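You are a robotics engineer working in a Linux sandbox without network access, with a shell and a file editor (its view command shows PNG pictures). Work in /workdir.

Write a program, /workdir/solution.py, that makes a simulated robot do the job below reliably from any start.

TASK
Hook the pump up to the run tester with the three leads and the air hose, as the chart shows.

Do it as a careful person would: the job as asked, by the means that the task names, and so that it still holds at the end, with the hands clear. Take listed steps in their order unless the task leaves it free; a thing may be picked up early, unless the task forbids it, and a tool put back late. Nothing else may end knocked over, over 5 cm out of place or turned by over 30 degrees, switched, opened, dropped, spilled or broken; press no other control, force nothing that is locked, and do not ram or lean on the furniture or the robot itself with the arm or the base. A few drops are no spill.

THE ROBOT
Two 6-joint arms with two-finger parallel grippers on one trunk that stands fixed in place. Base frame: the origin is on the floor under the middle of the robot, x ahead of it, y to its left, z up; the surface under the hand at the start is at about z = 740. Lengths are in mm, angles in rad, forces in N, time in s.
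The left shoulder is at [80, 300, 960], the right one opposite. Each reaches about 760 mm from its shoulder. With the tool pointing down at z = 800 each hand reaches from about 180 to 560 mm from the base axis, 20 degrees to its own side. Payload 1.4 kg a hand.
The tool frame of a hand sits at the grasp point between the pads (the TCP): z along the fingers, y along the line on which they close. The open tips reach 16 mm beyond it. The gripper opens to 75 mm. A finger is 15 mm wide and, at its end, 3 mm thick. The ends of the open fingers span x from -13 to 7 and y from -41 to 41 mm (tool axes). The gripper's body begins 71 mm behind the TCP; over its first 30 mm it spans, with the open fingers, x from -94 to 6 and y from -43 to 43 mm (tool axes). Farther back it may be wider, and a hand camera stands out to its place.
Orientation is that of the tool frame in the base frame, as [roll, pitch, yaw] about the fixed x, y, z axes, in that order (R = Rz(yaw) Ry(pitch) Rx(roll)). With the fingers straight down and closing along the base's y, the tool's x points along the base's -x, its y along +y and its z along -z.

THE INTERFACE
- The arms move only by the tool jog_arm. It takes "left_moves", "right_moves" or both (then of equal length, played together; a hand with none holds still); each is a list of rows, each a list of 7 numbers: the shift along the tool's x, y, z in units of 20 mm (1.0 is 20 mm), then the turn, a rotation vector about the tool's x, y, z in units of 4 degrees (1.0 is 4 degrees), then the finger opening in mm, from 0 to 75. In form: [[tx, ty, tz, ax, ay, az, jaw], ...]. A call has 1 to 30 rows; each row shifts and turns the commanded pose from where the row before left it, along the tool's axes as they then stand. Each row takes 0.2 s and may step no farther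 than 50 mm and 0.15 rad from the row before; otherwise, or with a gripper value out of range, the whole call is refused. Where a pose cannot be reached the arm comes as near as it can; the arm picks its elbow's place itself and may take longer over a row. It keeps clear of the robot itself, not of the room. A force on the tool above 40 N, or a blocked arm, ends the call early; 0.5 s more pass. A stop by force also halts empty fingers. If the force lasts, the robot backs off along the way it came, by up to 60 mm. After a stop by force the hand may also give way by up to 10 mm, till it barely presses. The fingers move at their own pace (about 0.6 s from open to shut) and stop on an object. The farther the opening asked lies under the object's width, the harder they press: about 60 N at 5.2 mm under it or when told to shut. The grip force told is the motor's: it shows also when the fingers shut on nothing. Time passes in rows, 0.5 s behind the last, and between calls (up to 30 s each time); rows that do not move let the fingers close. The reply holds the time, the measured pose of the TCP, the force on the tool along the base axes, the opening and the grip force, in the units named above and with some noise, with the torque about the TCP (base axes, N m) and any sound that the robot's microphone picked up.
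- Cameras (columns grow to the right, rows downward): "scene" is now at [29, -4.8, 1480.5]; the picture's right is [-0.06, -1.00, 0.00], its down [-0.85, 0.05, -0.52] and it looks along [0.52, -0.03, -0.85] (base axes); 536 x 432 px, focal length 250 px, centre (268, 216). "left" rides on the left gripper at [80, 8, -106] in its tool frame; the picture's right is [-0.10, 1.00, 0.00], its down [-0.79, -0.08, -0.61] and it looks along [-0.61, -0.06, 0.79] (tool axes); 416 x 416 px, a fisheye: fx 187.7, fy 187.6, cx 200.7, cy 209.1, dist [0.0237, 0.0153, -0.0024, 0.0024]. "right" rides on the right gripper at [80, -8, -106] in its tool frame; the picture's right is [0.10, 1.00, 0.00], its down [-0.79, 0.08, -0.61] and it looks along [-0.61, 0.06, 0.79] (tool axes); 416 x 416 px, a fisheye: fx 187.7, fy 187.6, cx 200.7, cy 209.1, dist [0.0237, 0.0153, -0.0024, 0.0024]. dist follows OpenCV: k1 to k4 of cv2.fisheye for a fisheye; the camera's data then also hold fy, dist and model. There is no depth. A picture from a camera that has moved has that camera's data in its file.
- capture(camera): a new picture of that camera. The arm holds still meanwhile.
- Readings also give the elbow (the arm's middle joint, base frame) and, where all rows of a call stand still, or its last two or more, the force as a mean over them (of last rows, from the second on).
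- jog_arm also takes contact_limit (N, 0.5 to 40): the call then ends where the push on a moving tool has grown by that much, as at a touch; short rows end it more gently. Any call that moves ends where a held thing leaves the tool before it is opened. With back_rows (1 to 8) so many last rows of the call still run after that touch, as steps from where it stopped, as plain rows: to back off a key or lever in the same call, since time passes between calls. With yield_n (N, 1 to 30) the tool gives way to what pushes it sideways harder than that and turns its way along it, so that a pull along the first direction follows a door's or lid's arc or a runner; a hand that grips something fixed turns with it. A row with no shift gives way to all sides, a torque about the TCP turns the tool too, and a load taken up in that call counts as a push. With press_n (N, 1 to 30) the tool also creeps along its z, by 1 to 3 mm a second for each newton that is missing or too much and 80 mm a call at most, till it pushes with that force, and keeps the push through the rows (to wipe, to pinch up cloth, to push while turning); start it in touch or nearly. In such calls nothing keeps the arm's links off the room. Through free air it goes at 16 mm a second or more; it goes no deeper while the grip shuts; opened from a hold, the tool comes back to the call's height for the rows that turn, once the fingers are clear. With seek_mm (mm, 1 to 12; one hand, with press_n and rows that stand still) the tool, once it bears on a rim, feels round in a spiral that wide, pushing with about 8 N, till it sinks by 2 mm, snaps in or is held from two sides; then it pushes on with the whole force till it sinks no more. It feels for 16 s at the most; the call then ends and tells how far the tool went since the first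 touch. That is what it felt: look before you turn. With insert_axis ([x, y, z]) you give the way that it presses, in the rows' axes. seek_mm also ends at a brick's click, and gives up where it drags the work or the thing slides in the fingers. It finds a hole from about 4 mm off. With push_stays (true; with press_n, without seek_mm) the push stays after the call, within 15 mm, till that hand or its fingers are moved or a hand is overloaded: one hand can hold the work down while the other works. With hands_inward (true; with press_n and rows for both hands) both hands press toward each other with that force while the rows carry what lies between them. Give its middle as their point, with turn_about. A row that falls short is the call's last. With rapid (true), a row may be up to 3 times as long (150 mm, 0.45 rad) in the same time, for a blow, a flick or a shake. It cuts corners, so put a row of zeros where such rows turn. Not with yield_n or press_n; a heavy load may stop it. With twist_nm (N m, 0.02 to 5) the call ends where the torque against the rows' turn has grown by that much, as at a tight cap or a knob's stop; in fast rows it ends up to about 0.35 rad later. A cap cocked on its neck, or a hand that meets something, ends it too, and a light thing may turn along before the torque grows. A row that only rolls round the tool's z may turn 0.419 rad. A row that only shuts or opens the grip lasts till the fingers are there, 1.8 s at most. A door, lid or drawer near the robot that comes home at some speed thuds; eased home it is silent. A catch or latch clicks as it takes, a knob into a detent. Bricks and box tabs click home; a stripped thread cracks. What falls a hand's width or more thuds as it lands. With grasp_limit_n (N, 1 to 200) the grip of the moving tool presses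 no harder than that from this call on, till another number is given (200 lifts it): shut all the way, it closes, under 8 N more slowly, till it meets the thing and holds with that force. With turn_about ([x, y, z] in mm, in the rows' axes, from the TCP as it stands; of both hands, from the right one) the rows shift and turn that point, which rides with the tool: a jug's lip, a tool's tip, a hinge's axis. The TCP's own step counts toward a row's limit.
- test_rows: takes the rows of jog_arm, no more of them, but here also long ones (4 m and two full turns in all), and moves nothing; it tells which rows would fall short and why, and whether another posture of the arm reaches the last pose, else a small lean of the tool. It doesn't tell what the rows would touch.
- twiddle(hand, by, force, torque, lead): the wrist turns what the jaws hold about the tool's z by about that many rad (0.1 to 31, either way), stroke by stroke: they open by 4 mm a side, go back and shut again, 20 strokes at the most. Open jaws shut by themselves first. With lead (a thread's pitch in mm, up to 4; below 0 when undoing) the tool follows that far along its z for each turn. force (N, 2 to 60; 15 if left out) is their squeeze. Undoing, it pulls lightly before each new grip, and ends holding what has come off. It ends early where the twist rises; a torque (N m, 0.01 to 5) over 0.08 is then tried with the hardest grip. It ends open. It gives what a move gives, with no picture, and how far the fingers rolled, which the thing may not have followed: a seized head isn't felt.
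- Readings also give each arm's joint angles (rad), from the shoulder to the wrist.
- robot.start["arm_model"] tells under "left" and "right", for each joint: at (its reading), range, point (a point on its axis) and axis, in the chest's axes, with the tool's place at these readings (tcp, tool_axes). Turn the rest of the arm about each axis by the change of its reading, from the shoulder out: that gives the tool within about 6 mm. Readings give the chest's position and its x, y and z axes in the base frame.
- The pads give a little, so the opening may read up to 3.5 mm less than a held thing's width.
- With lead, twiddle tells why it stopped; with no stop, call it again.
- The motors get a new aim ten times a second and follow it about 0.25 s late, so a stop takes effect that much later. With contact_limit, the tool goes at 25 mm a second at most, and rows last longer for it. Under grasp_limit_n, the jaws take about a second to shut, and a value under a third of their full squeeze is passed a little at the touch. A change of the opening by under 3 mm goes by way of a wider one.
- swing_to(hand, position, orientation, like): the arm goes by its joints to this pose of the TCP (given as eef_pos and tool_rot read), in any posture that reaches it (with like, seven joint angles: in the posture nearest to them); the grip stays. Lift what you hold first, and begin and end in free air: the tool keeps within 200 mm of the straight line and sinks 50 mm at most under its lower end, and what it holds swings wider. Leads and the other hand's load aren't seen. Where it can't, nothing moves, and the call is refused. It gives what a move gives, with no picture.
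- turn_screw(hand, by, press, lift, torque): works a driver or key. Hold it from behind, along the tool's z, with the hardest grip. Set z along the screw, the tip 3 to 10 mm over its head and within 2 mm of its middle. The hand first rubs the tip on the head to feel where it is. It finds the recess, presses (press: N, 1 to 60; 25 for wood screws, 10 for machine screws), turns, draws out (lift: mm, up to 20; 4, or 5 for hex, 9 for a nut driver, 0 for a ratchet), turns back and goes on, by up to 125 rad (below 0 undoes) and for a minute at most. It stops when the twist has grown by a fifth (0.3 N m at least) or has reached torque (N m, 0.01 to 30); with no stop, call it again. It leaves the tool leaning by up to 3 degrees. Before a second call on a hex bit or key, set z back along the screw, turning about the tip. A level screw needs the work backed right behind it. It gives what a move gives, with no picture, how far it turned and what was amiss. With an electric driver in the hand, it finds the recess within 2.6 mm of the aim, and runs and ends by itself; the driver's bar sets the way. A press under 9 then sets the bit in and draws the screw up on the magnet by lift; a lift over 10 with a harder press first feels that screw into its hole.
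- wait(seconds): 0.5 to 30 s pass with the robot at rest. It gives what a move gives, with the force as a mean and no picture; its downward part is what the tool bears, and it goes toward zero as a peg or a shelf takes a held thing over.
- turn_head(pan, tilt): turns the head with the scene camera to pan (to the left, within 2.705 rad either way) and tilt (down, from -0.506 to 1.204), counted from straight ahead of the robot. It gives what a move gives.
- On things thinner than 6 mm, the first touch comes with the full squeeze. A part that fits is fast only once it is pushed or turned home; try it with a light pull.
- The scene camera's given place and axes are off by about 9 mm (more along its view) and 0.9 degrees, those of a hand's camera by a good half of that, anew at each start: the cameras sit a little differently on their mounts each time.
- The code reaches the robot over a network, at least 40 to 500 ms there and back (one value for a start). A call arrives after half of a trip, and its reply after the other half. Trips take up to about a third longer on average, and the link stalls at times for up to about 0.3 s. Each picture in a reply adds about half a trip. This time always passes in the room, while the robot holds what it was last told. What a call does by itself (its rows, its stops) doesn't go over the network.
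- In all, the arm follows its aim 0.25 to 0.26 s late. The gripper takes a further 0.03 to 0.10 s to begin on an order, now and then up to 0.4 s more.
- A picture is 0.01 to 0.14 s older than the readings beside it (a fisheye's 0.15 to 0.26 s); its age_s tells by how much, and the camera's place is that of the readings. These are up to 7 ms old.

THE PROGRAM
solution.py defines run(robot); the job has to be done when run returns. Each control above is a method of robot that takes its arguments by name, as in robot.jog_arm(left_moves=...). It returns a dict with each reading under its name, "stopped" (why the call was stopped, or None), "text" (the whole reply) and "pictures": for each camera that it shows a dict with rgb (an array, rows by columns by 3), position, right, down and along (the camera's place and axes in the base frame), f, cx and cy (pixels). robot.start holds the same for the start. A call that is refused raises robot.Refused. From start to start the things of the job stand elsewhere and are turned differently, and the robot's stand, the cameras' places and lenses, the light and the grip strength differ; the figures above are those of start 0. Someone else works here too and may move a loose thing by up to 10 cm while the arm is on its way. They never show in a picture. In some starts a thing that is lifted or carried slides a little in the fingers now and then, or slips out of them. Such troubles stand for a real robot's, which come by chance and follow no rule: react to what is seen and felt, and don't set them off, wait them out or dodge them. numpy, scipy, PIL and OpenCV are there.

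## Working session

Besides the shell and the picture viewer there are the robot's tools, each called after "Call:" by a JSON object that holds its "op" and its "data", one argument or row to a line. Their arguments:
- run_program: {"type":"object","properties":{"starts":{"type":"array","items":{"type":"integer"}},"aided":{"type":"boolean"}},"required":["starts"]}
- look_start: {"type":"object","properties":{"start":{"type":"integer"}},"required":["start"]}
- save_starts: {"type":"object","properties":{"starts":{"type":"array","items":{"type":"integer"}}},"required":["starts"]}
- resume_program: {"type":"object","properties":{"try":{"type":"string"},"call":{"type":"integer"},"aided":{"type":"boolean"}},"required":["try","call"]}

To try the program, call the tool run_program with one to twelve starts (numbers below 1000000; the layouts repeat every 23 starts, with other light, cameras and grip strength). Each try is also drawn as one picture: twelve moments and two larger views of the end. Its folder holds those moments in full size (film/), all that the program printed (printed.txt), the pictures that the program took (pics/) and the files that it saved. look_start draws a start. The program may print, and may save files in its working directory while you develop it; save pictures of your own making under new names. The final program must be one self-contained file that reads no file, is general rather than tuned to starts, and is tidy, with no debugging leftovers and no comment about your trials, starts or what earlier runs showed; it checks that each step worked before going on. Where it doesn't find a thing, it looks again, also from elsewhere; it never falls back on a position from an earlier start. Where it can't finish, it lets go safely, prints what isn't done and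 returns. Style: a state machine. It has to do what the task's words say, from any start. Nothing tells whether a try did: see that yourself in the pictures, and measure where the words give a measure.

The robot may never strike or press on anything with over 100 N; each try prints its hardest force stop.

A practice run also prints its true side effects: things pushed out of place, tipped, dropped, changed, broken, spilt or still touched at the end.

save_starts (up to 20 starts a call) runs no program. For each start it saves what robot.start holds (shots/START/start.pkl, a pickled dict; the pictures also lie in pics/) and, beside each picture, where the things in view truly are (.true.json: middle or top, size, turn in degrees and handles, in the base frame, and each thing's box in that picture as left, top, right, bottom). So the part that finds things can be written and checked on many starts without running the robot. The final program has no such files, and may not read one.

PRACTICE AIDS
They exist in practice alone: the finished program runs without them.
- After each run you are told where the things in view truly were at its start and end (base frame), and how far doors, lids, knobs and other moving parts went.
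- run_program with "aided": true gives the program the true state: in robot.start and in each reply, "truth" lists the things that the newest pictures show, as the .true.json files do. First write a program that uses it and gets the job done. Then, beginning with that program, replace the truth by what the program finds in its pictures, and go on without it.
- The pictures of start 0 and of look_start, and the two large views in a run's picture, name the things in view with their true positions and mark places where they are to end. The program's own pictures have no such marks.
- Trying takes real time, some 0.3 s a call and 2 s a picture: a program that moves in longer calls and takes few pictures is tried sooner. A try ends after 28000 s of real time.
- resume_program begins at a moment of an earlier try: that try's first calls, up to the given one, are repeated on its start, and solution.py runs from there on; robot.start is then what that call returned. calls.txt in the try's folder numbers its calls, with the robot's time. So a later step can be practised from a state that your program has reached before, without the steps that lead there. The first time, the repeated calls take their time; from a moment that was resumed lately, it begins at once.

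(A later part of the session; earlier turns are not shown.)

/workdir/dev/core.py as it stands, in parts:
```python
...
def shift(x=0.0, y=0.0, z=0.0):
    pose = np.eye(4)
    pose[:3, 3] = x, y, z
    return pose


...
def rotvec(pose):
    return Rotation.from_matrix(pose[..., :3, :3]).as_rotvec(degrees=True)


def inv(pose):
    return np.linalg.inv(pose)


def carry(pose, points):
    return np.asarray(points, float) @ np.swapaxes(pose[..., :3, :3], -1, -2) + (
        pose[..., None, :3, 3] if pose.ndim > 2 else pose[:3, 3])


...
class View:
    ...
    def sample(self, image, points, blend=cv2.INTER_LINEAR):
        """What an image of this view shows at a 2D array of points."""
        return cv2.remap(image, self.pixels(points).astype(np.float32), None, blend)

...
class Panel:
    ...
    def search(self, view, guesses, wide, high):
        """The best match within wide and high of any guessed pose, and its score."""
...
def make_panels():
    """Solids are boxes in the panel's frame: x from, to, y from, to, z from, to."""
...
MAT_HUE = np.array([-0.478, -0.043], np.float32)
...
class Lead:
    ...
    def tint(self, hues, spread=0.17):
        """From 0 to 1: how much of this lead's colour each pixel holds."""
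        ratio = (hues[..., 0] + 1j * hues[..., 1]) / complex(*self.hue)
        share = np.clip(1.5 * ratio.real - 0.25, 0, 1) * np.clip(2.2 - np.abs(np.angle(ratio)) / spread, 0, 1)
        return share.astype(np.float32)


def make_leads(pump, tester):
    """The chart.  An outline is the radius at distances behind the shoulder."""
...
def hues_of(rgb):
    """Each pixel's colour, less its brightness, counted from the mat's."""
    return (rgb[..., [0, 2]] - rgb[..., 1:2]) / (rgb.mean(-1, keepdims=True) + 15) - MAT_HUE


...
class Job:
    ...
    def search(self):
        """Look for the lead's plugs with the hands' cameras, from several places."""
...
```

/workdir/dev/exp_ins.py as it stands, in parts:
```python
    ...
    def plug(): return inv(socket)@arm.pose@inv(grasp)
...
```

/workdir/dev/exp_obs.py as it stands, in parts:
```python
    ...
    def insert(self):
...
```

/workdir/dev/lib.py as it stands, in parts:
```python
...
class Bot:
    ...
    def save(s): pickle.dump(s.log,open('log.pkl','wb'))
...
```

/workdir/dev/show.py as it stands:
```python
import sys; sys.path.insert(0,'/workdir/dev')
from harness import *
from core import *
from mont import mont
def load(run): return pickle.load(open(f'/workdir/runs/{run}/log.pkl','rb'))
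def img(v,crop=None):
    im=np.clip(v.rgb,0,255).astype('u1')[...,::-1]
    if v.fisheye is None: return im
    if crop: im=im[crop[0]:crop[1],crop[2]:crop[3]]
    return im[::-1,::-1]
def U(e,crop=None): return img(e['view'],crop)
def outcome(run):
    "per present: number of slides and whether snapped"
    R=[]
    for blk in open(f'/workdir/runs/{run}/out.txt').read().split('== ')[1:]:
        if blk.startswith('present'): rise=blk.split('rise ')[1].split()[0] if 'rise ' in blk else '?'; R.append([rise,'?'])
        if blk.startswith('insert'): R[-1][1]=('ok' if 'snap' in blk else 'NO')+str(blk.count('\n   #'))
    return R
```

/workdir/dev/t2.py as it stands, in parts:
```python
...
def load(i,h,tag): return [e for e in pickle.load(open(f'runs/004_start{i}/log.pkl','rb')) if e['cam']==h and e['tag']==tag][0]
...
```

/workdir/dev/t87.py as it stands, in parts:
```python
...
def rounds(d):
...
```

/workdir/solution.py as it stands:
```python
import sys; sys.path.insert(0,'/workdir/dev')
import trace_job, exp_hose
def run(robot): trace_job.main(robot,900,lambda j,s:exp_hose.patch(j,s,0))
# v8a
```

```bash
cd /workdir && cp dev/solution_v6.py solution.py; cd dev; for s in 1 3 5 7 8 12 13 19 22; do echo "--- $s"; python3 brief.py 035_start$s | cut -c1-260; done
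```

```text
--- 1
##### 035_start1
#54 hose plug R-4 (376,33,102)>FLOW o13 OK15
#80 hose move R36 (324,24,102) l0>(394,70,0) o13
#98 hose plug L-8 (404,75,48)>OUT o14 OK12
#122 !! Not done: the red lead is not in U1. !! Not done: the red lead is not in LINE. !! Not done: the blue lead is not in U2. !! Not done: the blue lead is not in NEUTRAL. !! Not done: the purple lead is not in Z2. !! Not done: the purple lead is not in STAR
--- 3
##### 035_start3
#57 hose move R79 (504,-229,54)>(478,-105,-30) o14
#76 hose plug R-8 (483,-99,-6)>FLOW o13 OK15
#101 hose plug R25 (473,-200,61)>OUT !! pick: something holds the hand back
#109 hose move R76 (478,-196,60)>(478,-105,-30) !! pick: something holds the hand back
#117 hose plug R80 (479,-196,59)>OUT !! pick: something holds the hand back
#125 hose move R122 (479,-195,59)>(478,-105,-30) !! pick: something holds the hand back
#133 hose plug R127 (479,-196,60)>OUT !! pick: something holds the hand back
#141 hose move R165 (479,-195,59)>(478,-105,-30) !! pick: something holds the hand back
#149 hose plug R170 (479,-195,59)>OUT !! pick: something holds the hand back
#157 hose pull R166 (372,-313,15) l25>(450,-420,15) o4
#174 hose plug R1 (521,-382,-16)>OUT o14 OK15
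#199 !! Not done: the red lead is not in U1. !! Not done: the red lead is not in LINE. !! Not done: the blue lead is not in U2. !! Not done: the blue lead is not in NEUTRAL. !! Not done: the purple lead is not in Z2. !! Not done: the purple lead is not in STAR
--- 5
##### 035_start5
--- 7
##### 035_start7
#58 hose pull R391 (498,-217,69)>(310,70,69) o4
#74 hose plug R-5 (396,184,75)>FLOW o13 OK15
#99 hose plug L-6 (518,-65,-5)>OUT o14 OK15
#124 !! Not done: the red lead is not in U1. !! Not done: the red lead is not in LINE. !! Not done: the blue lead is not in U2. !! Not done: the blue lead is not in NEUTRAL. !! Not done: the purple lead is not in Z2. !! Not done: the purple lead is not in STAR
--- 8
##### 035_start8
#58 hose move R68 (383,-82,118) l0>(338,-35,60) o14
#75 hose plug R-7 (379,-85,48)>FLOW o14 OK15
#99 hose plug R3 (322,-63,90)>OUT o14 miss9(-10,0,-0) miss9(-11,-3,1) miss9(-11,-1,-4) miss9(-10,1,-4) miss9(-10,-2,-2) miss9(-11,-0,-0) miss9(-10,-1,-5) !! withdraw: the plug does not go home aside(422,35,60)
#177 hose plug L11 (427,34,55)>OUT o14 OK15
#209 !! Not done: the red lead is not in U1. !! Not done: the red lead is not in LINE. !! Not done: the blue lead is not in U2. !! Not done: the blue lead is not in NEUTRAL. !! Not done: the purple lead is not in Z2. !! Not done: the purple lead is not in STAR
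--- 12
##### 035_start12
#58 hose move L79 (450,-151,118) l-49>(338,35,60) o14
#82 hose plug R-5 (344,38,64)>FLOW o13 OK15
#108 SEARCH hose pull R269 (339,-179,5) l25>(478,-315,5) o5
#137 hose pull R143 (439,-250,32) l0>(310,-175,32) o4
#152 hose plug L-7 (479,-215,-18)>OUT o14 !! lift: the cable is caught PUT_DOWN
#169 hose pull L195 (363,-174,157) l-49>(450,0,157) o5
#187 hose !! inspect: no plug of the air hose lies here hose (507,-103,8) L
#193 SEARCH FISH pull R119 (286,-106,144) l0>(366,70,144) o4
#224 hose move L233 (478,-197,-12)>(394,35,-60) o14
#242 hose plug L-7 (411,46,-25)>OUT o14 OK15
#267 !! Not done: the red lead is not in U1. !! Not done: the red lead is not in LINE. !! Not done: the blue lead is not in U2. !! Not done: the blue lead is not in NEUTRAL. !! Not done: the purple lead is not in Z2. !! Not done: the purple lead is not in STAR
--- 13
##### 035_start13
#54 hose plug R23 (506,-122,91)>FLOW o13 OK15
#77 hose plug L-8 (479,-149,-49)>OUT !! pick: the fingers came down on something
#94 hose move R47 (480,-151,-52) l20>(450,0,-30) !! pick: something holds the hand back
#103 hose plug L52 (488,-160,-53)>OUT !! pick: the fingers came down on something
#115 hose move R94 (480,-150,-53) l20>(450,0,-30) o14
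#136 hose plug L-8 (450,0,-43)>OUT o14 miss0(3,2,-1) !! withdraw: the plug does not go home aside(394,70,-60)
#176 hose plug L17 (415,103,9)>OUT o14 OK15
#208 !! Not done: the red lead is not in U1. !! Not done: the red lead is not in LINE. !! Not done: the blue lead is not in U2. !! Not done: the blue lead is not in NEUTRAL. !! Not done: the purple lead is not in Z2. !! Not done: the purple lead is not in STAR
--- 19
##### 035_start19
#57 hose pull R419 (472,-286,48) l25>(338,70,48) o5
#74 hose move R74 (512,-126,-28)>(478,0,30) o14
#93 hose plug R-8 (474,-1,28)>FLOW o14 OK15
#120 hose plug R2 (435,51,52)>OUT o13 OK15
#145 !! Not done: the red lead is not in U1. !! Not done: the red lead is not in LINE. !! Not done: the blue lead is not in U2. !! Not done: the blue lead is not in NEUTRAL. !! Not done: the purple lead is not in Z2. !! Not done: the purple lead is not in STAR
--- 22
##### 035_start22
#58 hose move R71 (512,-168,100) l0>(422,-70,60) o14
#75 hose plug R-8 (489,-172,30)>FLOW o14 OK15
#102 hose plug R2 (406,-90,86)>OUT o14 OK15
#128 !! Not done: the red lead is not in U1. !! Not done: the red lead is not in LINE. !! Not done: the blue lead is not in U2. !! Not done: the blue lead is not in NEUTRAL. !! Not done: the purple lead is not in Z2. !! Not done: the purple lead is not in STARTraceback (most recent call last):
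  File "/workdir/dev/brief.py", line 14, in <module>
    elif l.startswith('== withdraw'): out+=' miss'+last
                                                   ^^^^
NameError: name 'last' is not defined. Did you mean: 'list'?
```

```bash
cd /workdir/dev; sed -n '/== survey/,$p' ../runs/035_start5/out.txt | cut -c1-210 | head -75; echo; sed -n '/== survey #99/,$p' ../runs/035_start8/out.txt | cut -c1-180 | head -50
```

```text
== survey #58 t=112 real=70 red lead
  aim air hose [376.8 -10.5 748.0 | 117.0 0.0 0.0] left
== inspect #59 t=112 real=74 air hose
  plan move left cost 36 plug [376.2 -13.1 748.0 | 117.0 0.0 0.0] open 30 lean 0 gx -12.0 -> [394.0 70.0 748.0 | 60.0 0.0 0.0]
   true d [-2.6 -3.2 -1. ] z 747.0 yaw 25.0 tilt 90
== pick #61 t=122 real=80 air hose
   came [-0.9  1.3 -0.4]
   < 64 jog_arm {'contact_limit': 7} ["stopped in row 6 (left hand): the force on the tool changed by as much as was asked; the commanded pose now lies on the row's line, as far along as the tool got"]
  touch [-1.1  1.3  2.1] [0.1 0.2 0.5]
  pressed [-0.6  1.1  1.3]
  grip (0,) 13.8 58.9 [-1.8  0.3  0.6] [-1.1, 1.7, 3.7]
  opening 13.8 grasp [-12.0 0.0 8.0 | -0.0 0.0 180.0]
== lift #66 t=137 real=85 air hose
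== lay_down #68 t=141 real=88 air hose
   < 71 jog_arm {'contact_limit': 7} ["stopped in row 7 (left hand): the force on the tool changed by as much as was asked; the commanded pose now lies on the row's line, as far along as the tool got"]
  touch [-1.  -3.2  2.6] [ 0.  -0.   0.2]
== get_clear #71 t=156 real=100 air hose
== survey #73 t=159 real=102 air hose
  aim air hose [377.5 52.2 748.0 | 76.0 0.0 0.0] right
== inspect #76 t=168 real=108 air hose
  plan plug right cost -5 plug [381.7 54.2 748.0 | 72.0 0.0 0.0] open 31 lean 49 gx -24.1 -> FLOW
   true d [-6.  -9.8  1. ] z 749.0 yaw -45.0 tilt 79
== pick #79 t=178 real=112 air hose
   came [ 1.7 -4.3 -0.8]
   came [-1.5  0.5 -0.4]
   < 83 jog_arm {'contact_limit': 7} ["stopped in row 7 (right hand): the force on the tool changed by as much as was asked; the commanded pose now lies on the row's line, as far along as the tool got"]
  touch [-1.6  0.5 -0.8] [-0.  -0.1 -0.1]
  pressed [-2.  -0.3 -1.6]
  grip (0,) 13.7 58.4 [-2.7 -0.8 -1.9] [-0.4, 0.2, 3.8]
  opening 13.7 grasp [-25.6 0.0 7.8 | 180.0 48.9 180.0]
== lift #85 t=194 real=117 air hose
== bring #87 t=198 real=121 air hose
== measure #88 t=208 real=128 air hose
   came [ 0.5 -1.5  0.6]
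  held z1.8/p0
  socket [537.0 -128.1 799.2 | 0.8 0.0 0.0] d [0. 0. 0.] true d [ -9.6 -11.8   1.5] z 804.0 yaw -112.0 tilt 80
== measure #90 t=211 real=131 air hose
   came [0.9 1.  0.3]
  held z3.8/p12
   came [-7.4 10.3 10.6]
  held z-4.0/p0
  match 0.97
  match 0.97
  socket [538.3 -126.9 797.6 | 0.8 0.0 0.0] d [ 1.4  1.1 -1.5] true d [ -9.1 -10.7   4.6] z 812.0 yaw -54.0 tilt 107
== enter #94 t=218 real=138 air hose
   < 95 jog_arm {} ['stopped in row 5 (right hand): the force on the tool passed its limit at 44 N (the readings are from after the stop); the commanded pose is now the measured one']
enter: stopped in row 5 (right hand): the force on the tool passed its limit at 44 N (the readings are from after the stop); the commanded pose is now the measured one
== withdraw #95 t=220 real=139 air hose
== measure #96 t=221 real=140 air hose
   came [ 5.8 -5.2  0.6]
  held z1.5/p0
  match 0.95
  match 0.95
  socket [536.8 -125.9 798.7 | 0.8 0.0 0.0] d [-0.1  2.1 -0.5] true d [ -9.8 -11.6   1.8] z 803.0 yaw -78.0 tilt 96
== enter #98 t=224 real=143 air hose
   settled [-22.1 0.8 2.3 | 0.0 -0.0 0.0]
   settled [-22.3 -1.0 0.9 | 0.0 0.1 -0.2]
   settled [-23.7 0.4 3.0 | 0.1 -0.0 0.2]
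   #102 bear [-3.   0.   2.5] 0 -> [-7.4 -0.1 -2.2 | 0.2 0.9 -0.3] [-1.7, -0.4, -0.9] 13.7 []
   #103 bear [-5.4 -0.1 -2.2] 5 -> [-4.4 -0.4 -1.6 | 0.1 0.1 -0.1] [-6.4, 0.4, 1.2] 13.7 []
   #104 bear [-2.4 -0.4 -1.6] 9 -> [-1.2 -0.7 -1.1 | 0.2 -0.2 0.2] [-9.1, -0.2, -1.4] 13.7 []
== push #104 t=238 real=152 air hose
   #105 bear [ 0.8 -0.7 -1.1] 12 -> [-0.1 -1.1 -1.4 | 0.1 0.1 -0.1] [-12.3, -0.3, 3.4] 13.7 []
   #106 bear [ 1.9 -0.7 -1.1] 15 -> [0.6 -0.9 -1.8 | -0.0 0.4 -0.2] [-15.8, -0.5, 4.9] 13.7 []
   #107 bear [ 2.6 -0.7 -1.1] 18 -> [1.1 -1.1 -2.3 | 0.2 0.5 -0.2] [-17.6, 0.9, 6.8] 13.7 []
   #108 bear [ 3.1 -0.7 -1.1] 22 -> [2.0 -1.6 -2.5 | 0.2 0.5 -0.2] [-20.7, -0.1, 12.0] 13.7 []
   #109 bear [-3.  -0.4 -0.5] 0 -> [0.2 -0.1 -1.4 | 0.4 0.2 0.1] [8.6, 1.6, -3.9] 13.7 []
== withdraw #109 t=244 real=156 air hose
== measure #110 t=246 real=157 air hose
   came [-0.6  2.9  4.2]
  held z1.8/p0
  match 0.97
  match 0.97
  socket [536.9 -125.8 798.6 | 0.8 0.0 0.0] d [-0.1  2.3 -0.6] true d [ -9.9 -12.2   0.9] z 807.0 yaw -68.0 tilt 100
== enter #112 t=249 real=161 air hose

== survey #99 t=227 real=137 air hose
  aim air hose [323.1 -71.3 748.0 | 96.0 0.0 0.0] right
== inspect #101 t=231 real=140 air hose
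  plan plug right cost 3 plug [322.0 -63.2 748.0 | 90.0 0.0 0.0] open 31 lean 49 gx -24.1 -> OUT
   true d [ 1.  10.2  1. ] z 749.0 yaw -5.0 tilt 85
== pick #103 t=239 real=143 air hose
   came [ 0.2 -3.  -0.1]
   came [0.4 0.8 0.8]
   < 107 jog_arm {'contact_limit': 7} ["stopped in row 7 (right hand): the force on the tool changed by as much as was asked; the commanded pose now lies on the row's line, as far 
  touch [-0.6  2.6  0.9] [-0.2 -0.5  0.2]
  pressed [-0.5  1.4  0.3]
  grip (0,) 14.5 60.1 [0.2 0.8 0.3] [1.3, -0.4, 4.1]
  opening 14.5 grasp [-23.3 0.0 7.8 | 180.0 49.0 180.0]
== lift #109 t=254 real=149 air hose
== bring #111 t=258 real=151 air hose
== measure #112 t=272 real=162 air hose
   came [-3.1  1.3 -1.5]
  held z0.8/p0
  socket [483.2 119.3 801.2 | -1.9 0.0 0.0] d [0. 0. 0.] true d [ 0.9 10.5  0.4] z 801.0 yaw -94.0 tilt 86
== measure #114 t=276 real=165 air hose
   came [-1.1 -1.  -0.7]
  held z-0.2/p0
  match 0.99
  match 0.99
  socket [481.0 121.8 800.9 | -1.9 0.0 0.0] d [-2.3  2.5 -0.2] true d [ 0.9 10.9  2.2] z 803.0 yaw -81.0 tilt 97
== enter #116 t=279 real=168 air hose
   settled [-21.7 -0.7 -0.0 | -0.1 -0.1 0.2]
   #118 bear [-3  0  1] 0 -> [-13.2 2.2 -0.7 | 1.0 1.0 -1.3] [-3.4, -2.2, 0.3] 14.5 []
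   #119 bear [-11.2   2.2  -0.7] 5 -> [-12.3 1.5 -1.2 | 0.6 0.7 -0.9] [-5.3, -0.1, 0.6] 14.5 []
   #120 bear [-10.3   1.5  -1.2] 9 -> [-9.9 0.2 -0.1 | 0.2 0.3 -1.0] [-8.4, 2.7, -1.0] 14.5 []
== withdraw #120 t=287 real=173 air hose
== measure #121 t=289 real=174 air hose
   came [-3.9  2.8  4. ]
  held z-4.0/p0
  match 0.99
  match 0.99
  socket [481.4 121.5 801.2 | -1.9 0.0 0.0] d [-1.9  2.3  0. ] true d [ 0.2 10.2  5.2] z 807.0 yaw -80.0 tilt 98
== enter #123 t=292 real=177 air hose
   settled [-23.6 -1.8 2.7 | -0.2 0.0 0.2]
   settled [-20.9 2.4 2.8 | 0.2 -0.4 0.3]
   settled [-21.8 -1.0 3.3 | -0.0 0.1 -0.2]
   #127 bear [-3.   0.   2.5] 0 -> [-13.1 -0.8 -0.1 | 0.6 0.9 -1.4] [-4.4, -3.4, 1.8] 14.5 []
   #128 bear [-11.1  -0.8  -0.1] 5 -> [-11.5 -1.8 0.4 | -0.2 -0.2 -0.5] [-7.0, -1.1, -0.1] 14.5 []
   #129 bear [-9.5 -1.8  0.4] 9 -> [-10.6 -3.0 0.7 | -0.6 -0.2 -0.6] [-10.0, -2.1, 0.1] 14.5 []
== withdraw #129 t=306 real=185 air hose
== measure #130 t=308 real=186 air hose
   came [-2.4  1.3  6.6]
  held z1.8/p0
  match 0.99
  match 0.99
```

```bash
cd /workdir/dev; sed -n '/== survey #101/,$p' ../runs/035_start3/out.txt | grep "came\|plan" | cut -c1-180 | head -20; cat vw.py; python3 - <<'E'
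import pickle,sys
sys.path.insert(0,'.')
from harness import *
for s in (3,5,8):
    L=pickle.load(open(f'/workdir/runs/035_start{s}/log.pkl','rb')); print(s,[(e['n'],e['tag'][:3]) for e in L if e['n']>55][:16])
E
```

```text
  plan plug right cost 25 plug [473.2 -200.1 748.0 | 61.0 0.0 0.0] open 23 lean 49 gx -24.1 -> OUT
   came [ 2.3  1.5 11.3]
  plan move right cost 76 plug [478.6 -196.2 748.0 | 60.0 0.0 0.0] open 24 lean 49 gx -24.1 -> [478.0 -105.0 748.0 | -30.0 0.0 0.0]
   came [ 5.8 -0.3 14.8]
  plan plug right cost 80 plug [479.2 -196.3 748.0 | 59.0 0.0 0.0] open 23 lean 49 gx -24.1 -> OUT
   came [ 6.2 -0.2 14.7]
  plan move right cost 122 plug [479.6 -195.9 748.0 | 59.0 0.0 0.0] open 24 lean 49 gx -24.1 -> [478.0 -105.0 748.0 | -30.0 0.0 0.0]
   came [ 6.3 -1.  15.6]
  plan plug right cost 127 plug [479.0 -196.6 748.0 | 60.0 0.0 0.0] open 23 lean 49 gx -24.1 -> OUT
   came [ 5.7 -1.2 15.3]
  plan move right cost 165 plug [479.6 -195.5 748.0 | 59.0 0.0 0.0] open 24 lean 49 gx -24.1 -> [478.0 -105.0 748.0 | -30.0 0.0 0.0]
   came [ 5.7  0.4 13.1]
  plan plug right cost 170 plug [479.6 -195.9 748.0 | 59.0 0.0 0.0] open 23 lean 49 gx -24.1 -> OUT
   came [ 5.8 -2.1 16.3]
  plan pull right cost 166 plug [372.6 -313.8 743.5 | 15.2 0.0 0.0] open 32.0 lean 25 gx -18.8 -> [450.0 -420.0 743.5 | 15.2 0.0 0.0]
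   came [-1.1 -1.8  0.2]
   came [0.1 0.4 0.1]
  plan plug right cost 1 plug [521.9 -382.3 748.0 | -16.0 0.0 0.0] open 31 lean 49 gx -24.1 -> OUT
   came [-0.9 -1.5 -0.9]
   came [-0.6  2.3  0.9]
"vw.py run n1 n2 ... : ortho views with detections"
import sys; sys.path.insert(0,'/workdir/dev')
from show import *
def setup(e):
    v=e['view']; v.rgb=v.rgb.astype('f4'); v.free=v.free.astype('f4')
    P=make_panels()
    for p,q in zip(P,e['panels']): p.pose=q
    leads=make_leads(*P)
    for l,pl in zip(leads,e['plugged']): l.plugged={P[i] for i in pl}
    sol=[(p.pose,p.solids) for p in P]+[(l.socket(p),[(-38,0,-8,8,-8,8)]) for l in leads for p in l.plugged]
    return v,P,leads,sol,[l for l in leads if l.name==e['lead']][0]
def ortho(e,c,R=150,res=0.75,say=True,lead=None):
    v,P,leads,sol,own=setup(e); lead=leads[lead] if lead is not None else own
    g=Ground(v,np.subtract(c,300),np.add(c,300),leads,sol); D=g.plugs(lead)
    x,y=np.mgrid[c[0]+R:c[0]-R:-res,c[1]+R:c[1]-R:-res]
    im=v.sample(v.rgb,np.stack([x,y,0*x+747],-1),cv2.INTER_CUBIC)*g.balance
    im=(255*(np.clip(im,0,255)/255)**0.8).astype('u1')[...,::-1].copy()
    px=lambda p:(int((c[1]+R-p[1])/res),int((c[0]+R-p[0])/res))
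    for s,p in D:
        a,b=carry(p,[[16,0,0],[28,0,0]]); cv2.arrowedLine(im,px(a),px(b),(255,255,255),1,tipLength=0.4); cv2.putText(im,'%.2f'%s,px(b),0,0.4,(255,255,255))
    for s,p in D[:2]:
        for q in g.trail(lead,p): cv2.circle(im,px(q[:2,3]),1,(0,0,255),-1)
    if say: print(e['n'],e['tag'],e['who'],'eye',v.pose[:3,3].round(),[(round(s,2),pstr(p)) for s,p in D])
    return im
if __name__=='__main__':
    ims=[];labs=[]
    for a in sys.argv[1:]:
        if '_start' in a: L=load(a); continue
        f=a.split(','); e=min(L,key=lambda e:abs(e['n']-int(f[0])-0.1))
        if len(f)==1:
            im=U(e)
            if e['who']=='scene': im=cv2.resize(im[130:338,160:368],None,fx=2,fy=2,interpolation=cv2.INTER_CUBIC)
            ims.append(cv2.resize(im,(400,400)))
        else:
            R=int(f[3]) if len(f)>3 else 150; ims.append(ortho(e,(float(f[1]),float(f[2])),R,R/200))
        labs.append(f"{e['n']} {e['tag']} {e['who']}")
    mont(ims,3,'/workdir/v/a.png',1,labs)
3 [(56, 'cal'), (58, 'sur'), (61, 'ins'), (78, 'sur'), (81, 'ins'), (92, 'mea'), (103, 'sur'), (106, 'ins'), (111, 'sur'), (114, 'ins'), (119, 'sur'), (122, 'ins'), (127, 'sur'), (130, 'ins'), (135, 'sur'), (138, 'ins')]
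5 [(56, 'cal'), (59, 'sur'), (61, 'ins'), (76, 'sur'), (79, 'ins'), (90, 'mea'), (92, 'mea'), (94, 'mea'), (98, 'mea'), (112, 'mea'), (124, 'mea'), (126, 'mea'), (130, 'mea'), (134, 'mea'), (147, 'sur'), (149, 'ins')]
8 [(56, 'cal'), (59, 'sur'), (62, 'ins'), (77, 'sur'), (79, 'ins'), (90, 'mea'), (101, 'sur'), (103, 'ins'), (114, 'mea'), (116, 'mea'), (123, 'mea'), (132, 'mea'), (141, 'mea'), (149, 'mea'), (158, 'mea'), (165, 'mea')]
```

```bash
cd /workdir/dev; sed -n '/== measure #130/,$p' ../runs/035_start8/out.txt | grep -v "match\|^==" | cut -c1-150 | head -44; python3 vw.py 035_start8 103 114 116 035_start3 106 106,480,-200 035_start5 94
```

```text
   came [-2.4  1.3  6.6]
  held z1.8/p0
  socket [481.5 121.4 800.9 | -1.9 0.0 0.0] d [-1.7  2.1 -0.3] true d [ 0.  11.2 -0.4] z 810.0 yaw -74.0 tilt 104
   settled [-23.0 1.2 -0.2 | 0.1 -0.2 0.1]
   settled [-23.2 -1.6 -0.4 | 0.1 0.1 0.1]
   settled [-21.8 -0.5 1.2 | -0.1 0.1 0.0]
   #136 bear [-3  0  1] 0 -> [-12.8 1.5 -3.8 | 0.8 0.9 -2.0] [-4.2, -1.8, 0.7] 14.5 []
   #137 bear [-10.8   1.5  -3.8] 5 -> [-12.2 0.6 -3.7 | 0.2 0.6 -1.0] [-7.1, -2.5, 1.0] 14.5 []
   #138 bear [-10.2   0.6  -3.7] 9 -> [-10.7 -0.6 -3.5 | -0.3 0.1 -0.7] [-10.4, -1.7, 0.6] 14.5 []
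   came [-4.8  2.3  5.7]
  held z-2.5/p0
  socket [481.4 121.5 801.1 | -1.9 0.0 0.0] d [-1.9  2.3 -0.1] true d [ 0.  11.1  4.1] z 809.0 yaw -87.0 tilt 92
   settled [-22.0 -0.2 -1.7 | 0.0 -0.2 0.0]
   settled [-22.9 -0.4 0.5 | -0.0 0.2 0.1]
   #144 bear [-3  0  0] 0 -> [-13.1 3.0 -4.1 | 1.0 1.4 -0.7] [-2.9, -1.1, -0.1] 14.5 []
   #145 bear [-11.1   3.   -4.1] 5 -> [-12.0 2.3 -4.5 | 0.4 0.8 -0.5] [-6.3, -1.6, 0.7] 14.5 []
   #146 bear [-10.    2.3  -4.5] 9 -> [-10.5 0.8 -4.4 | -0.1 0.5 -0.3] [-10.5, -3.0, 1.4] 14.5 []
   came [-2.1  3.9  6.4]
  held z-0.2/p0
  socket [481.7 121.1 800.8 | -1.9 0.0 0.0] d [-1.5  1.8 -0.4] true d [-0.1 10.7  2.7] z 811.0 yaw -67.0 tilt 110
   settled [-23.7 -0.5 -0.8 | 0.1 -0.0 0.1]
   settled [-22.9 -1.0 1.1 | 0.1 0.1 -0.2]
   settled [-23.3 1.2 -0.1 | -0.1 -0.1 0.0]
   #153 bear [-3  0  1] 0 -> [-12.8 0.7 -1.8 | 0.5 0.4 -1.3] [-5.4, -3.0, 0.0] 14.5 []
   #154 bear [-10.8   0.7  -1.8] 5 -> [-12.0 -0.0 -1.5 | -0.0 0.3 -0.8] [-6.8, -1.0, 0.2] 14.5 []
   #155 bear [-10.   -0.   -1.5] 9 -> [-10.5 -1.6 -1.5 | -0.2 0.1 -0.6] [-10.6, -0.2, 0.7] 14.5 []
   came [-7.8  4.   1.6]
  held z-4.8/p0
  socket [481.6 121.6 801.1 | -1.9 0.0 0.0] d [-1.7  2.3 -0.1] true d [ 0.1 10.8  5.9] z 804.0 yaw -80.0 tilt 98
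   settled [-23.0 0.9 1.0 | 0.1 0.0 -0.2]
   #160 bear [-3.   1.5  2. ] 0 -> [-13.3 1.8 -0.6 | 1.0 1.0 -0.9] [-4.8, -2.1, 1.6] 14.5 []
   #161 bear [-11.3   1.8  -0.6] 5 -> [-12.1 1.2 -0.2 | 0.3 0.6 -0.2] [-6.1, -1.2, 1.8] 14.4 []
   #162 bear [-10.1   1.2  -0.2] 9 -> [-10.7 -0.5 -0.1 | 0.1 0.2 -0.4] [-11.0, 0.0, 1.0] 14.4 []
   came [-4.2 -0.2  4.7]
  held z-4.8/p0
  socket [481.5 121.4 801.1 | -1.9 0.0 0.0] d [-1.8  2.2 -0.1] true d [ 0.6 10.5  6.2] z 808.0 yaw -80.0 tilt 98
   settled [-22.1 1.2 3.4 | -0.2 -0.2 0.2]
   settled [-22.5 -2.7 1.0 | 0.2 0.3 -0.0]
   settled [-23.4 -0.5 2.2 | -0.1 -0.2 -0.1]
   #169 bear [-3.  -1.5  2. ] 0 -> [-12.9 1.0 -4.8 | 1.3 1.3 -0.7] [-3.6, -1.6, 0.3] 14.4 []
   #170 bear [-10.9   1.   -4.8] 5 -> [-12.2 0.2 -4.5 | 0.5 0.8 -0.4] [-4.8, 2.5, 0.0] 14.4 []
   #171 bear [-10.2   0.2  -4.5] 9 -> [-10.3 -1.1 -4.8 | 0.3 0.5 -0.3] [-11.9, -1.0, 1.2] 14.4 []
withdraw: the plug does not go home
  aside [422.0 35.0 748.0 | 60.0 0.0 0.0]
106 inspect right eye [ 478. -208.  921.] [(np.float64(0.96), '[473.2 -200.1 748.0 | 61.0 0.0 0.0]')]
```

View /workdir/v/a.png

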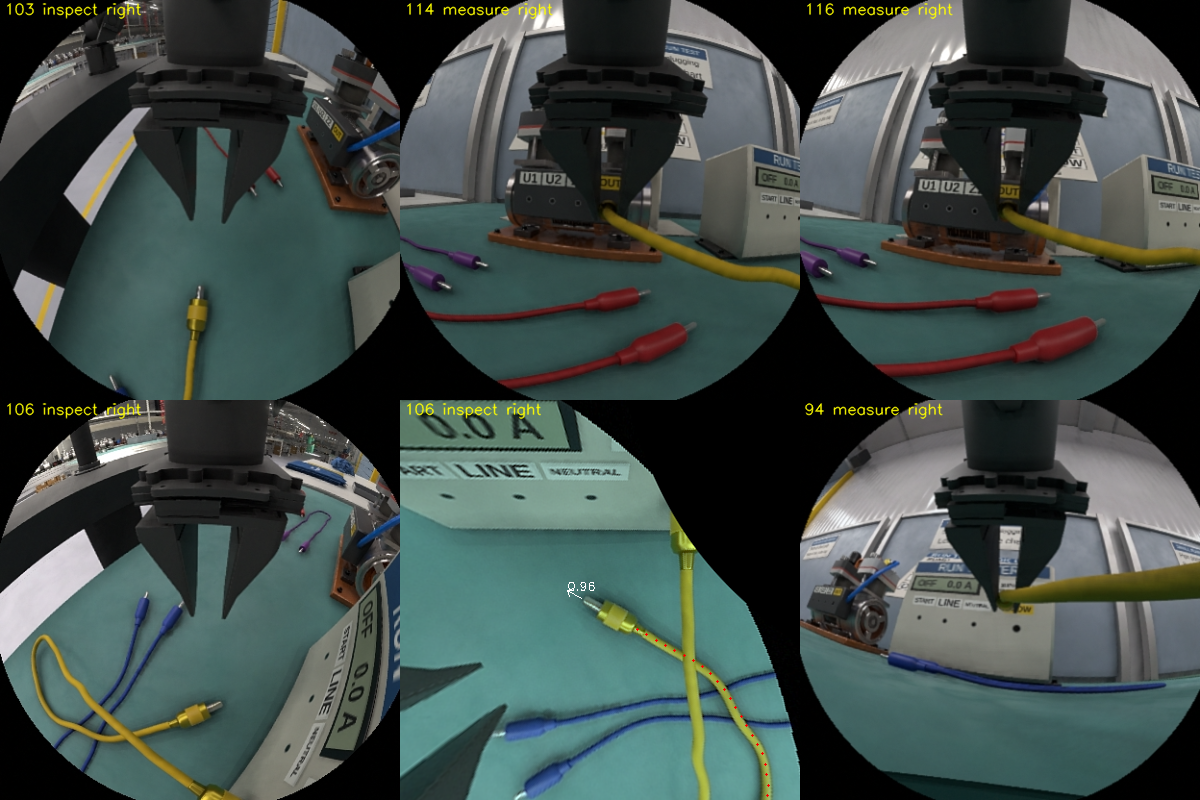

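```bash
cd /workdir/dev; cat > t99.py <<'E'
from t87 import *
import os
for a in sys.argv[1:]:
  for d in sorted(glob.glob(f'/workdir/runs/{a}*')):
    if not os.path.exists(d+'/out.txt'): continue
    for r in rounds(d):
        b=r['blk']
        if '126' in d and r['n']>470: break
        if '== measure' not in b: continue
        m=b.split('== measure')[1]
        h=re.findall(r'held z(\S+)/p(\S+)',m); t=re.search(r'socket.*tilt (\d+)',m); t0=re.search(r'tilt (\d+)',b)
        if h and abs(float(h[0][1]))>2: print(r['run'],r['n'],r['lead'],h,'lying dip',90-int(t0[1]),'after',t and 90-int(t[1]),'tries',b.count('== enter'),r['ok'],[x[:30] for x in r['trouble']])
E
python3 t99.py 026 027 028 029 03 | cut -c1-170
```

```text
027_start10 164 purple [('0.0', '12'), ('0.2', '0')] lying dip 9 after -3 tries 1 True []
027_start10 251 purple [('2.8', '10'), ('0.0', '0')] lying dip 0 after -9 tries 2 True []
027_start10 537 red [('2.2', '-16')] lying dip -14 after None tries 0 False ['measure: the plug sits too far']
027_start14 218 purple [('3.5', '22'), ('5.8', '0')] lying dip 23 after 0 tries 2 False ['measure: the plug sits too far']
027_start16 500 red [('-4.0', '-16')] lying dip 0 after None tries 0 False ['measure: the plug sits too far']
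027_start20 171 red [('-2.8', '12'), ('0.8', '0')] lying dip 0 after -12 tries 2 True []
027_start20 204 blue [('1.5', '16'), ('0.2', '0')] lying dip 19 after 3 tries 1 True []
027_start20 419 air [('5.5', '-16')] lying dip 20 after None tries 0 False ['measure: the plug sits too far']
027_start21 112 purple [('0.8', '10'), ('0.0', '0')] lying dip 9 after -1 tries 1 True []
027_start22 502 purple [('-1.8', '4'), ('0.0', '0')] lying dip 0 after -3 tries 1 True []
027_start8 363 blue [('3.2', '22')] lying dip 21 after None tries 0 False ['measure: the plug does not sho', 'lay_down: no free way']
028_start15 107 purple [('3.8', '4'), ('-0.5', '0')] lying dip 20 after 5 tries 1 True []
029_start25 147 purple [('-0.5', '6'), ('-0.2', '0')] lying dip 0 after 0 tries 1 True []
029_start33 164 purple [('1.0', '10'), ('-1.2', '0')] lying dip 10 after 0 tries 1 True []
029_start36 437 red [('-1.8', '8'), ('-0.2', '0')] lying dip 0 after -8 tries 2 True []
029_start40 152 red [('3.0', '20'), ('-0.5', '-6')] lying dip 20 after -1 tries 1 True []
029_start42 643 red [('2.0', '8'), ('0.0', '0')] lying dip 21 after 5 tries 1 True []
031_start72 275 purple [('2.5', '22'), ('-0.2', '0')] lying dip 14 after -8 tries 3 True []
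031_start82 360 purple [('-2.0', '10'), ('0.2', '0')] lying dip 0 after -8 tries 3 True []
031_start84 108 purple [('1.8', '16'), ('-0.2', '0')] lying dip 19 after 0 tries 1 True []
031_start84 213 blue [('-2.5', '-16')] lying dip -6 after None tries 0 False ['measure: the plug sits too far']
031_start91 317 purple [('-1.2', '4'), ('0.2', '0')] lying dip 0 after -2 tries 1 True []
032_start36 217 air [('-3.5', '-14')] lying dip 0 after None tries 0 False ['measure: the plug sits too far']
032_start36 238 air [('-3.2', '-12')] lying dip 0 after None tries 0 False ['measure: the plug sits too far']
033_start102 487 red [('4.2', '18'), ('2.2', '-6')] lying dip 26 after 3 tries 8 False ['withdraw: the plug does not go']
033_start102 793 red [('-0.5', '6'), ('0.0', '0')] lying dip 12 after -1 tries 3 True []
033_start106 185 purple [('-0.2', '8'), ('-0.2', '0')] lying dip 6 after -2 tries 1 True []
033_start106 388 blue [('-4.0', '-12')] lying dip -2 after -1 tries 2 True []
033_start108 347 red [('-3.2', '12'), ('0.2', '0')] lying dip 0 after -12 tries 5 True []
033_start114 165 purple [('-1.2', '-16')] lying dip 0 after -17 tries 4 False ['enter: stopped in row 4 (left ', 'measure: the plug sits too far']
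033_start97 364 red [('0.5', '8'), ('-0.5', '0')] lying dip 8 after 0 tries 3 True []
034_start120 662 air [('-5.8', '-16')] lying dip 0 after -1 tries 1 True []
034_start122 364 purple [('0.0', '8'), ('0.0', '0')] lying dip 7 after -2 tries 1 True []
034_start125 359 red [('2.2', '16'), ('-0.5', '0')] lying dip 20 after 0 tries 1 True []
034_start126 278 purple [('-2.5', '-12')] lying dip 0 after -2 tries 1 True []
034_start130 444 red [('0.0', '10'), ('2.0', '-10')] lying dip 10 after -1 tries 2 True []
034_start131 339 red [('1.8', '12'), ('0.5', '0')] lying dip 12 after 1 tries 1 True []
034_start134 211 red [('-2.5', '-16')] lying dip 0 after -22 tries 2 False ['measure: the plug sits too far']
034_start134 289 red [('2.2', '14'), ('0.5', '0')] lying dip 18 after 4 tries 5 True []
```

```bash
cd /workdir/dev; cat > t100.py <<'E'
from t87 import *
import os
rows=[]
for a in sys.argv[1:]:
  for d in sorted(glob.glob(f'/workdir/runs/{a}*')):
    if not os.path.exists(d+'/out.txt'): continue
    for r in rounds(d):
        b=r['blk']
        if '126' in d and r['n']>470: break
        lab=re.search(r'plan plug (\w+) .*-> (\w+)',b)
        for k,m in enumerate(b.split('== measure')[1:]):
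            h=re.findall(r'held z(\S+)/p(\S+)',m); t=re.search(r'socket \[\S+ \S+ (\S+) .*true d \[([^\]]*)\].*tilt (\d+)',m)
            if not t or not h: continue
            err=float(t[2].split()[2])-(802-float(t[1]))
            rows.append((lab[1][0]+lab[2],k,float(h[-1][0]),err,int(t[3])-90))
np.set_printoptions(suppress=True,linewidth=200,precision=1)
for key in sorted({r[0] for r in rows}):
    for first in (1,0):
        X=np.array([r[2:] for r in rows if r[0]==key and (r[1]==0)==first])
        if len(X): print(key.ljust(9),'first' if first else 'later',len(X),'err',np.percentile(X[:,1],[2,10,50,90,98]),'z',np.percentile(X[:,0],[2,10,50,90,98]),'true z',np.percentile(X[:,0]+X[:,1],[2,10,50,90,98]))
E
python3 t100.py 029 03
```

```text
lLINE     first 26 err [-1.5 -0.1  0.7  1.4  1.9] z [-2.2 -1.8 -1.2 -0.1  2.9] true z [-1.5 -1.5 -0.4  0.7  2.2]
lLINE     later 16 err [-2.3 -2.   0.7  1.2  2.1] z [-2.5 -1.6 -0.2  3.6  4.3] true z [-1.  -0.8  0.4  1.8  2. ]
lNEUTRAL  first 3 err [-0.5 -0.4 -0.1  0.7  0.9] z [-1.5 -1.4 -1.  -0.8 -0.8] true z [-1.3 -1.3 -1.1 -0.7 -0.6]
lNEUTRAL  later 4 err [0.4 0.4 0.7 1.4 1.6] z [-3.  -2.8 -1.9 -0.4 -0.1] true z [-1.4 -1.4 -1.2 -0.   0.3]
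lOUT      first 52 err [-1.8 -0.6  1.7  2.7  4.3] z [-3.8 -3.5 -2.2  1.9  3.2] true z [-1.5 -1.2 -0.4  1.5  3.4]
lOUT      later 48 err [-4.8 -1.   1.6  4.7  5.9] z [-6.  -5.3 -0.1  3.   5.5] true z [-3.4  0.   1.1  2.9  6. ]
lSTART    first 25 err [-1.2 -0.2  0.9  2.1  2.9] z [-2.8 -1.9 -1.2 -0.2  1.6] true z [-1.4 -1.  -0.1  1.1  1.4]
lSTART    later 6 err [-1.5 -1.1  0.4  2.3  2.5] z [-2.6 -2.   0.8  2.1  2.7] true z [-0.3 -0.2  1.1  1.8  2. ]
lU1       first 48 err [-0.6 -0.2  0.6  1.3  1.7] z [-2.5 -2.  -1.5 -0.5 -0.1] true z [-2.7 -1.6 -0.9 -0.   1.2]
lU1       later 9 err [-0.2 -0.   0.8  2.1  3.2] z [-5.3 -2.6 -0.5  0.8  1.6] true z [-2.2 -1.1  0.   1.4  1.7]
lU2       first 50 err [-0.8 -0.3  1.3  2.   2.4] z [-4.8 -3.  -2.1  1.8  3.2] true z [-3.6 -1.5 -0.7  1.1  2.9]
lU2       later 27 err [-3.6 -1.3 -0.1  2.4  3.8] z [-5.9 -3.7  1.   3.2  6. ] true z [-4.3 -0.3  0.8  2.   3.7]
lZ2       first 47 err [-0.4 -0.   1.2  1.9  2.6] z [-3.  -2.5 -1.2 -0.4  0.9] true z [-1.3 -1.  -0.5  0.6  1.3]
lZ2       later 14 err [-2.9 -1.2  1.9  7.3  7.9] z [-4.4 -4.1 -1.1  1.7  3.3] true z [-0.9 -0.6  0.7  3.5  3.9]
rFLOW     first 72 err [-0.8  0.7  1.4  2.   2.5] z [-3.2 -3.  -2.5 -1.8 -0.6] true z [-1.9 -1.6 -1.  -0.3  0.6]
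rFLOW     later 14 err [-3.8 -2.4  0.5  1.7  2.7] z [-3.6 -2.5 -1.6  2.1  4.6] true z [-3.7 -3.  -0.2  0.6  1.2]
rLINE     first 23 err [-3.2 -1.2  0.6  1.9  2.6] z [-2.9 -2.5 -1.8  1.7  2.4] true z [-2.1 -1.5 -0.8  0.6  2.5]
rLINE     later 18 err [-4.8 -3.8 -1.3  1.7  3.1] z [-2.9 -2.1  0.8  4.2  5. ] true z [-4.1 -3.3 -0.4  3.   4.2]
rNEUTRAL  first 46 err [-0.5  0.   0.7  1.6  2.1] z [-3.1 -2.5 -1.5 -0.1  1.2] true z [-1.8 -1.3 -0.6 -0.2  1.9]
rNEUTRAL  later 6 err [-1.8 -0.7  1.1  1.7  1.8] z [-3.9 -3.5 -2.1  1.9  2.9] true z [-2.5 -2.4 -0.8  1.5  1.8]
rOUT      first 27 err [-2.2  0.2  1.3  2.1  3.4] z [-3.5 -2.6 -1.8  0.9  2.9] true z [-1.7 -1.4 -0.7  2.3  3.8]
rOUT      later 42 err [-1.9 -0.6  1.6  3.8  5.5] z [-5.  -4.  -2.1  1.7  3.6] true z [-1.7 -1.4  0.5  3.2  4.2]
rSTART    first 23 err [-2.8 -1.8  0.8  1.9  2.7] z [-2.5 -2.5 -1.5  0.2  5.2] true z [-2.  -1.2 -0.4  1.2  2.4]
rSTART    later 16 err [-4.1 -3.4 -2.2  2.5  3.9] z [-2.3 -1.   0.3  4.3  5.5] true z [-2.9 -2.3  0.7  2.3  3.7]
rU2       first 1 err [0.7 0.7 0.7 0.7 0.7] z [-3.2 -3.2 -3.2 -3.2 -3.2] true z [-2.5 -2.5 -2.5 -2.5 -2.5]
rZ2       first 2 err [0.  0.  0.1 0.3 0.3] z [-0.8 -0.7 -0.3  0.1  0.2] true z [-0.8 -0.7 -0.2  0.4  0.5]
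rZ2       later 1 err [0.9 0.9 0.9 0.9 0.9] z [0.2 0.2 0.2 0.2 0.2] true z [1.1 1.1 1.1 1.1 1.1]
```

```bash
cd /workdir/dev; cat > t101.py <<'E'
from harness import *
from core import *
import glob,os,re
from multiprocessing import Pool
def one(d):
    out=[]
    try: L=pickle.load(open(d+'/log.pkl','rb'))
    except Exception: return out
    prev=None
    for e in L:
        first=e['tag']=='measure' and prev!='measure'; prev=e['tag']
        if not first or ('126' in d and e['n']>470): continue
        i=int(e['who']=='right'); a=e['arms'][i]; plug=a['pose']@inv(e['plan']['grasp'])
        c=(plug@shift(-12))[:3,3]; T=[t for t in e['truth'] if 'plug' in t['name'] and e['lead'].split()[0].replace('air','hose') in t['name']]
        if not T: continue
        t=min(T,key=lambda t:np.linalg.norm(np.array(t['centre'])-c))
        if np.linalg.norm(np.array(t['centre'])-c)>40 or abs(rotvec(plug)[0])>10: continue
        zs=e['panels'][e['plan']['panel']][2,3]
        out.append(dict(run=d[-12:],n=e['n'],view=e['view'],bal=a['balance'],lead=e['lead'],plug=plug,dip=90-t['tilt']-rotvec(plug)[1],z=t['centre'][2]-c[2]-(802-zs),panel=e['plan']['panel'],arm=i))
    return out
if __name__=='__main__':
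    D=[d for a in ('027','028','029','03') for d in sorted(glob.glob(f'/workdir/runs/{a}*')) if os.path.exists(d+'/log.pkl')]
    S=sum(Pool(4).map(one,D),[]); pickle.dump(S,open('held3.pkl','wb')); print(len(S))
E
time python3 t101.py; cat > t102.py <<'E'
from harness import *
from core import *
S=pickle.load(open('held3.pkl','rb')); leads={l.name:l for l in make_leads(*make_panels())}
def seat(view,balance,lead,plug):
    z, y = np.mgrid[20:-20:-0.25, 15:-15:-0.25]
    rgb = view.sample(view.rgb, carry(plug, np.stack([0 * z - 12, y, z], -1)), cv2.INTER_CUBIC)
    rgb, core = np.maximum(rgb, 0) * balance, np.hypot(y, z + 1) < 6
    if lead.tint(hues_of(rgb), 0.27)[core].mean() < 0.3: return np.nan
    colour = np.add(lead.hue, MAT_HUE)
    share = (rgb[..., [0, 2]] - rgb[..., 1:2]) @ colour / (colour @ colour) / (rgb.mean(-1) + 40)
    share = np.clip(share / max(np.percentile(share[core], 30), 0.1), 0, 1).astype(np.float32)
    eye = (inv(plug) @ view.pose)[:3, 3]
    z, y, along = z[24:-24, 12:-12, None], y[24:-24, 12:-12, None], np.arange(0, 30, 2)
    best=-1,0
    sights = np.outer(along, [-1, 0, 0]) - eye
    scales = (-12 - eye[0]) / sights[:, 0]
    discs = eye + sights * scales[:, None]
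    outline = (np.interp(along, *lead.outline) * scales - np.hypot(y - discs[:, 1], z - discs[:, 2])).max(-1)
    for inside in (outline - 0.4, outline, outline + 0.4):
        edge = inside * np.exp(-inside ** 2)
        edge = np.where(edge > 0, edge / edge[edge > 0].sum(), -edge / edge[edge < 0].sum())
        _, score, _, (_, row) = cv2.minMaxLoc(cv2.matchTemplate(share, edge.astype(np.float32), cv2.TM_CCORR))
        best=max(best,(score,6-row/4))
    return best[1]
X=[]
for s in S:
    v=s['view']; v.rgb=v.rgb.astype('f4'); X.append((s['lead']=='air hose',seat(v,s['bal'],leads[s['lead']],s['plug']),s['dip'],s['z']))
X=np.array(X); X=X[np.isfinite(X[:,1])]; np.save('held3.npy',X); np.set_printoptions(suppress=True,linewidth=200,precision=1)
for h in (0,1):
    Y=X[X[:,0]==h]; b=[-7,-4,-3,-2,-1.1,-0.4,0.4,1.2,2,3,4,7]
    for lo,hi in zip(b,b[1:]):
        m=(Y[:,1]>=lo)&(Y[:,1]<hi)
        if m.any(): print(h,f'z<{hi}',m.sum(),'dip',np.percentile(Y[m,2],[10,25,50,75,90]),'centre',np.percentile(Y[m,3],[10,50,90]),'tip',np.percentile(Y[m,3]-26*np.sin(np.radians(Y[m,2])),[10,25,50,75,90]))
E
python3 t102.py
```

```text
255
0 z<-4 4 dip [-20.3 -18.4  -9.1  -0.6  -0. ] centre [-4.3 -2.5 -1.1] tip [-3.5 -1.8  2.5  6.   6.4]
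0 z<-3 1 dip [0.8 0.8 0.8 0.8 0.8] centre [-1.8 -1.8 -1.8] tip [-2.1 -2.1 -2.1 -2.1 -2.1]
0 z<-2 31 dip [-0.9 -0.2  0.2  0.9  1.5] centre [-2.6 -2.  -1.3] tip [-2.8 -2.5 -2.2 -1.6 -1.1]
0 z<-1.1 60 dip [-0.8 -0.2  0.3  0.7  1.3] centre [-2.6 -1.6 -0.6] tip [-3.  -2.2 -1.6 -1.1 -0.7]
0 z<-0.4 28 dip [-1.  -0.7 -0.   0.5  1.8] centre [-2.1 -1.2 -0.6] tip [-2.8 -1.8 -1.4 -0.7 -0.3]
0 z<0.4 10 dip [-1.3 -1.1 -0.2  4.5  6.3] centre [-1.8 -0.9 -0.4] tip [-4.  -3.1 -1.8 -0.2  0.1]
0 z<1.2 3 dip [-0.3  1.7  4.9  7.   8.3] centre [-1.6 -1.5  0.2] tip [-5.3 -4.8 -3.8 -1.3  0.2]
0 z<2 3 dip [-4.9 -0.6  6.4  7.2  7.6] centre [-0.1  0.4  0.9] tip [-3.2 -3.1 -3.1  0.7  3. ]
0 z<3 5 dip [ 9.5 12.6 12.9 13.6 18.2] centre [-0.3  0.1  2.2] tip [-6.5 -6.3 -5.7 -4.4 -4. ]
0 z<4 4 dip [16.3 17.3 19.5 21.5 22.2] centre [0.6 1.3 2.1] tip [-7.9 -7.7 -7.6 -7.1 -6.3]
0 z<7 3 dip [11.  13.4 17.3 18.8 19.6] centre [2.5 2.6 3.4] tip [-6.2 -5.8 -5.1 -2.9 -1.6]
1 z<-4 1 dip [-0.8 -0.8 -0.8 -0.8 -0.8] centre [-6.9 -6.9 -6.9] tip [-6.5 -6.5 -6.5 -6.5 -6.5]
1 z<-3 9 dip [-0.9 -0.5  0.1  0.5  0.6] centre [-2.8 -2.5 -1.4] tip [-2.9 -2.8 -2.2 -1.8 -1.2]
1 z<-2 55 dip [-0.8 -0.2  0.2  0.4  1. ] centre [-2.7 -2.  -1. ] tip [-2.9 -2.6 -2.  -1.2 -0.8]
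1 z<-1.1 22 dip [-1.   0.1  0.2  0.9  1.2] centre [-2.5 -1.6 -0.8] tip [-2.4 -2.3 -1.8 -1.3 -0.7]
1 z<-0.4 2 dip [0.7 1.5 2.8 4.2 5. ] centre [-1.7 -1.2 -0.6] tip [-2.9 -2.7 -2.4 -2.2 -2. ]
1 z<0.4 4 dip [1.9 3.3 6.2 8.7 9.3] centre [-1.2 -0.6  0.6] tip [-4.7 -4.7 -3.2 -1.5 -1.1]
1 z<1.2 4 dip [ 1.1  3.3 10.8 17.5 18.1] centre [-1.2  1.   1.9] tip [-6.2 -6.1 -3.9 -1.7 -1.7]
1 z<2 2 dip [11.4 13.1 15.8 18.5 20.1] centre [0.5 1.1 1.7] tip [-7.2 -6.8 -5.9 -5.1 -4.6]
1 z<3 2 dip [14.7 17.2 21.3 25.5 28. ] centre [0.6 2.5 4.5] tip [-7.7 -7.4 -6.8 -6.3 -6. ]
1 z<4 2 dip [-4.  -0.8  4.5  9.9 13.1] centre [0.  0.1 0.3] tip [-5.6 -4.2 -1.9  0.4  1.9]
real	0m6.003s
user	0m1.546s
sys	0m2.877s
```

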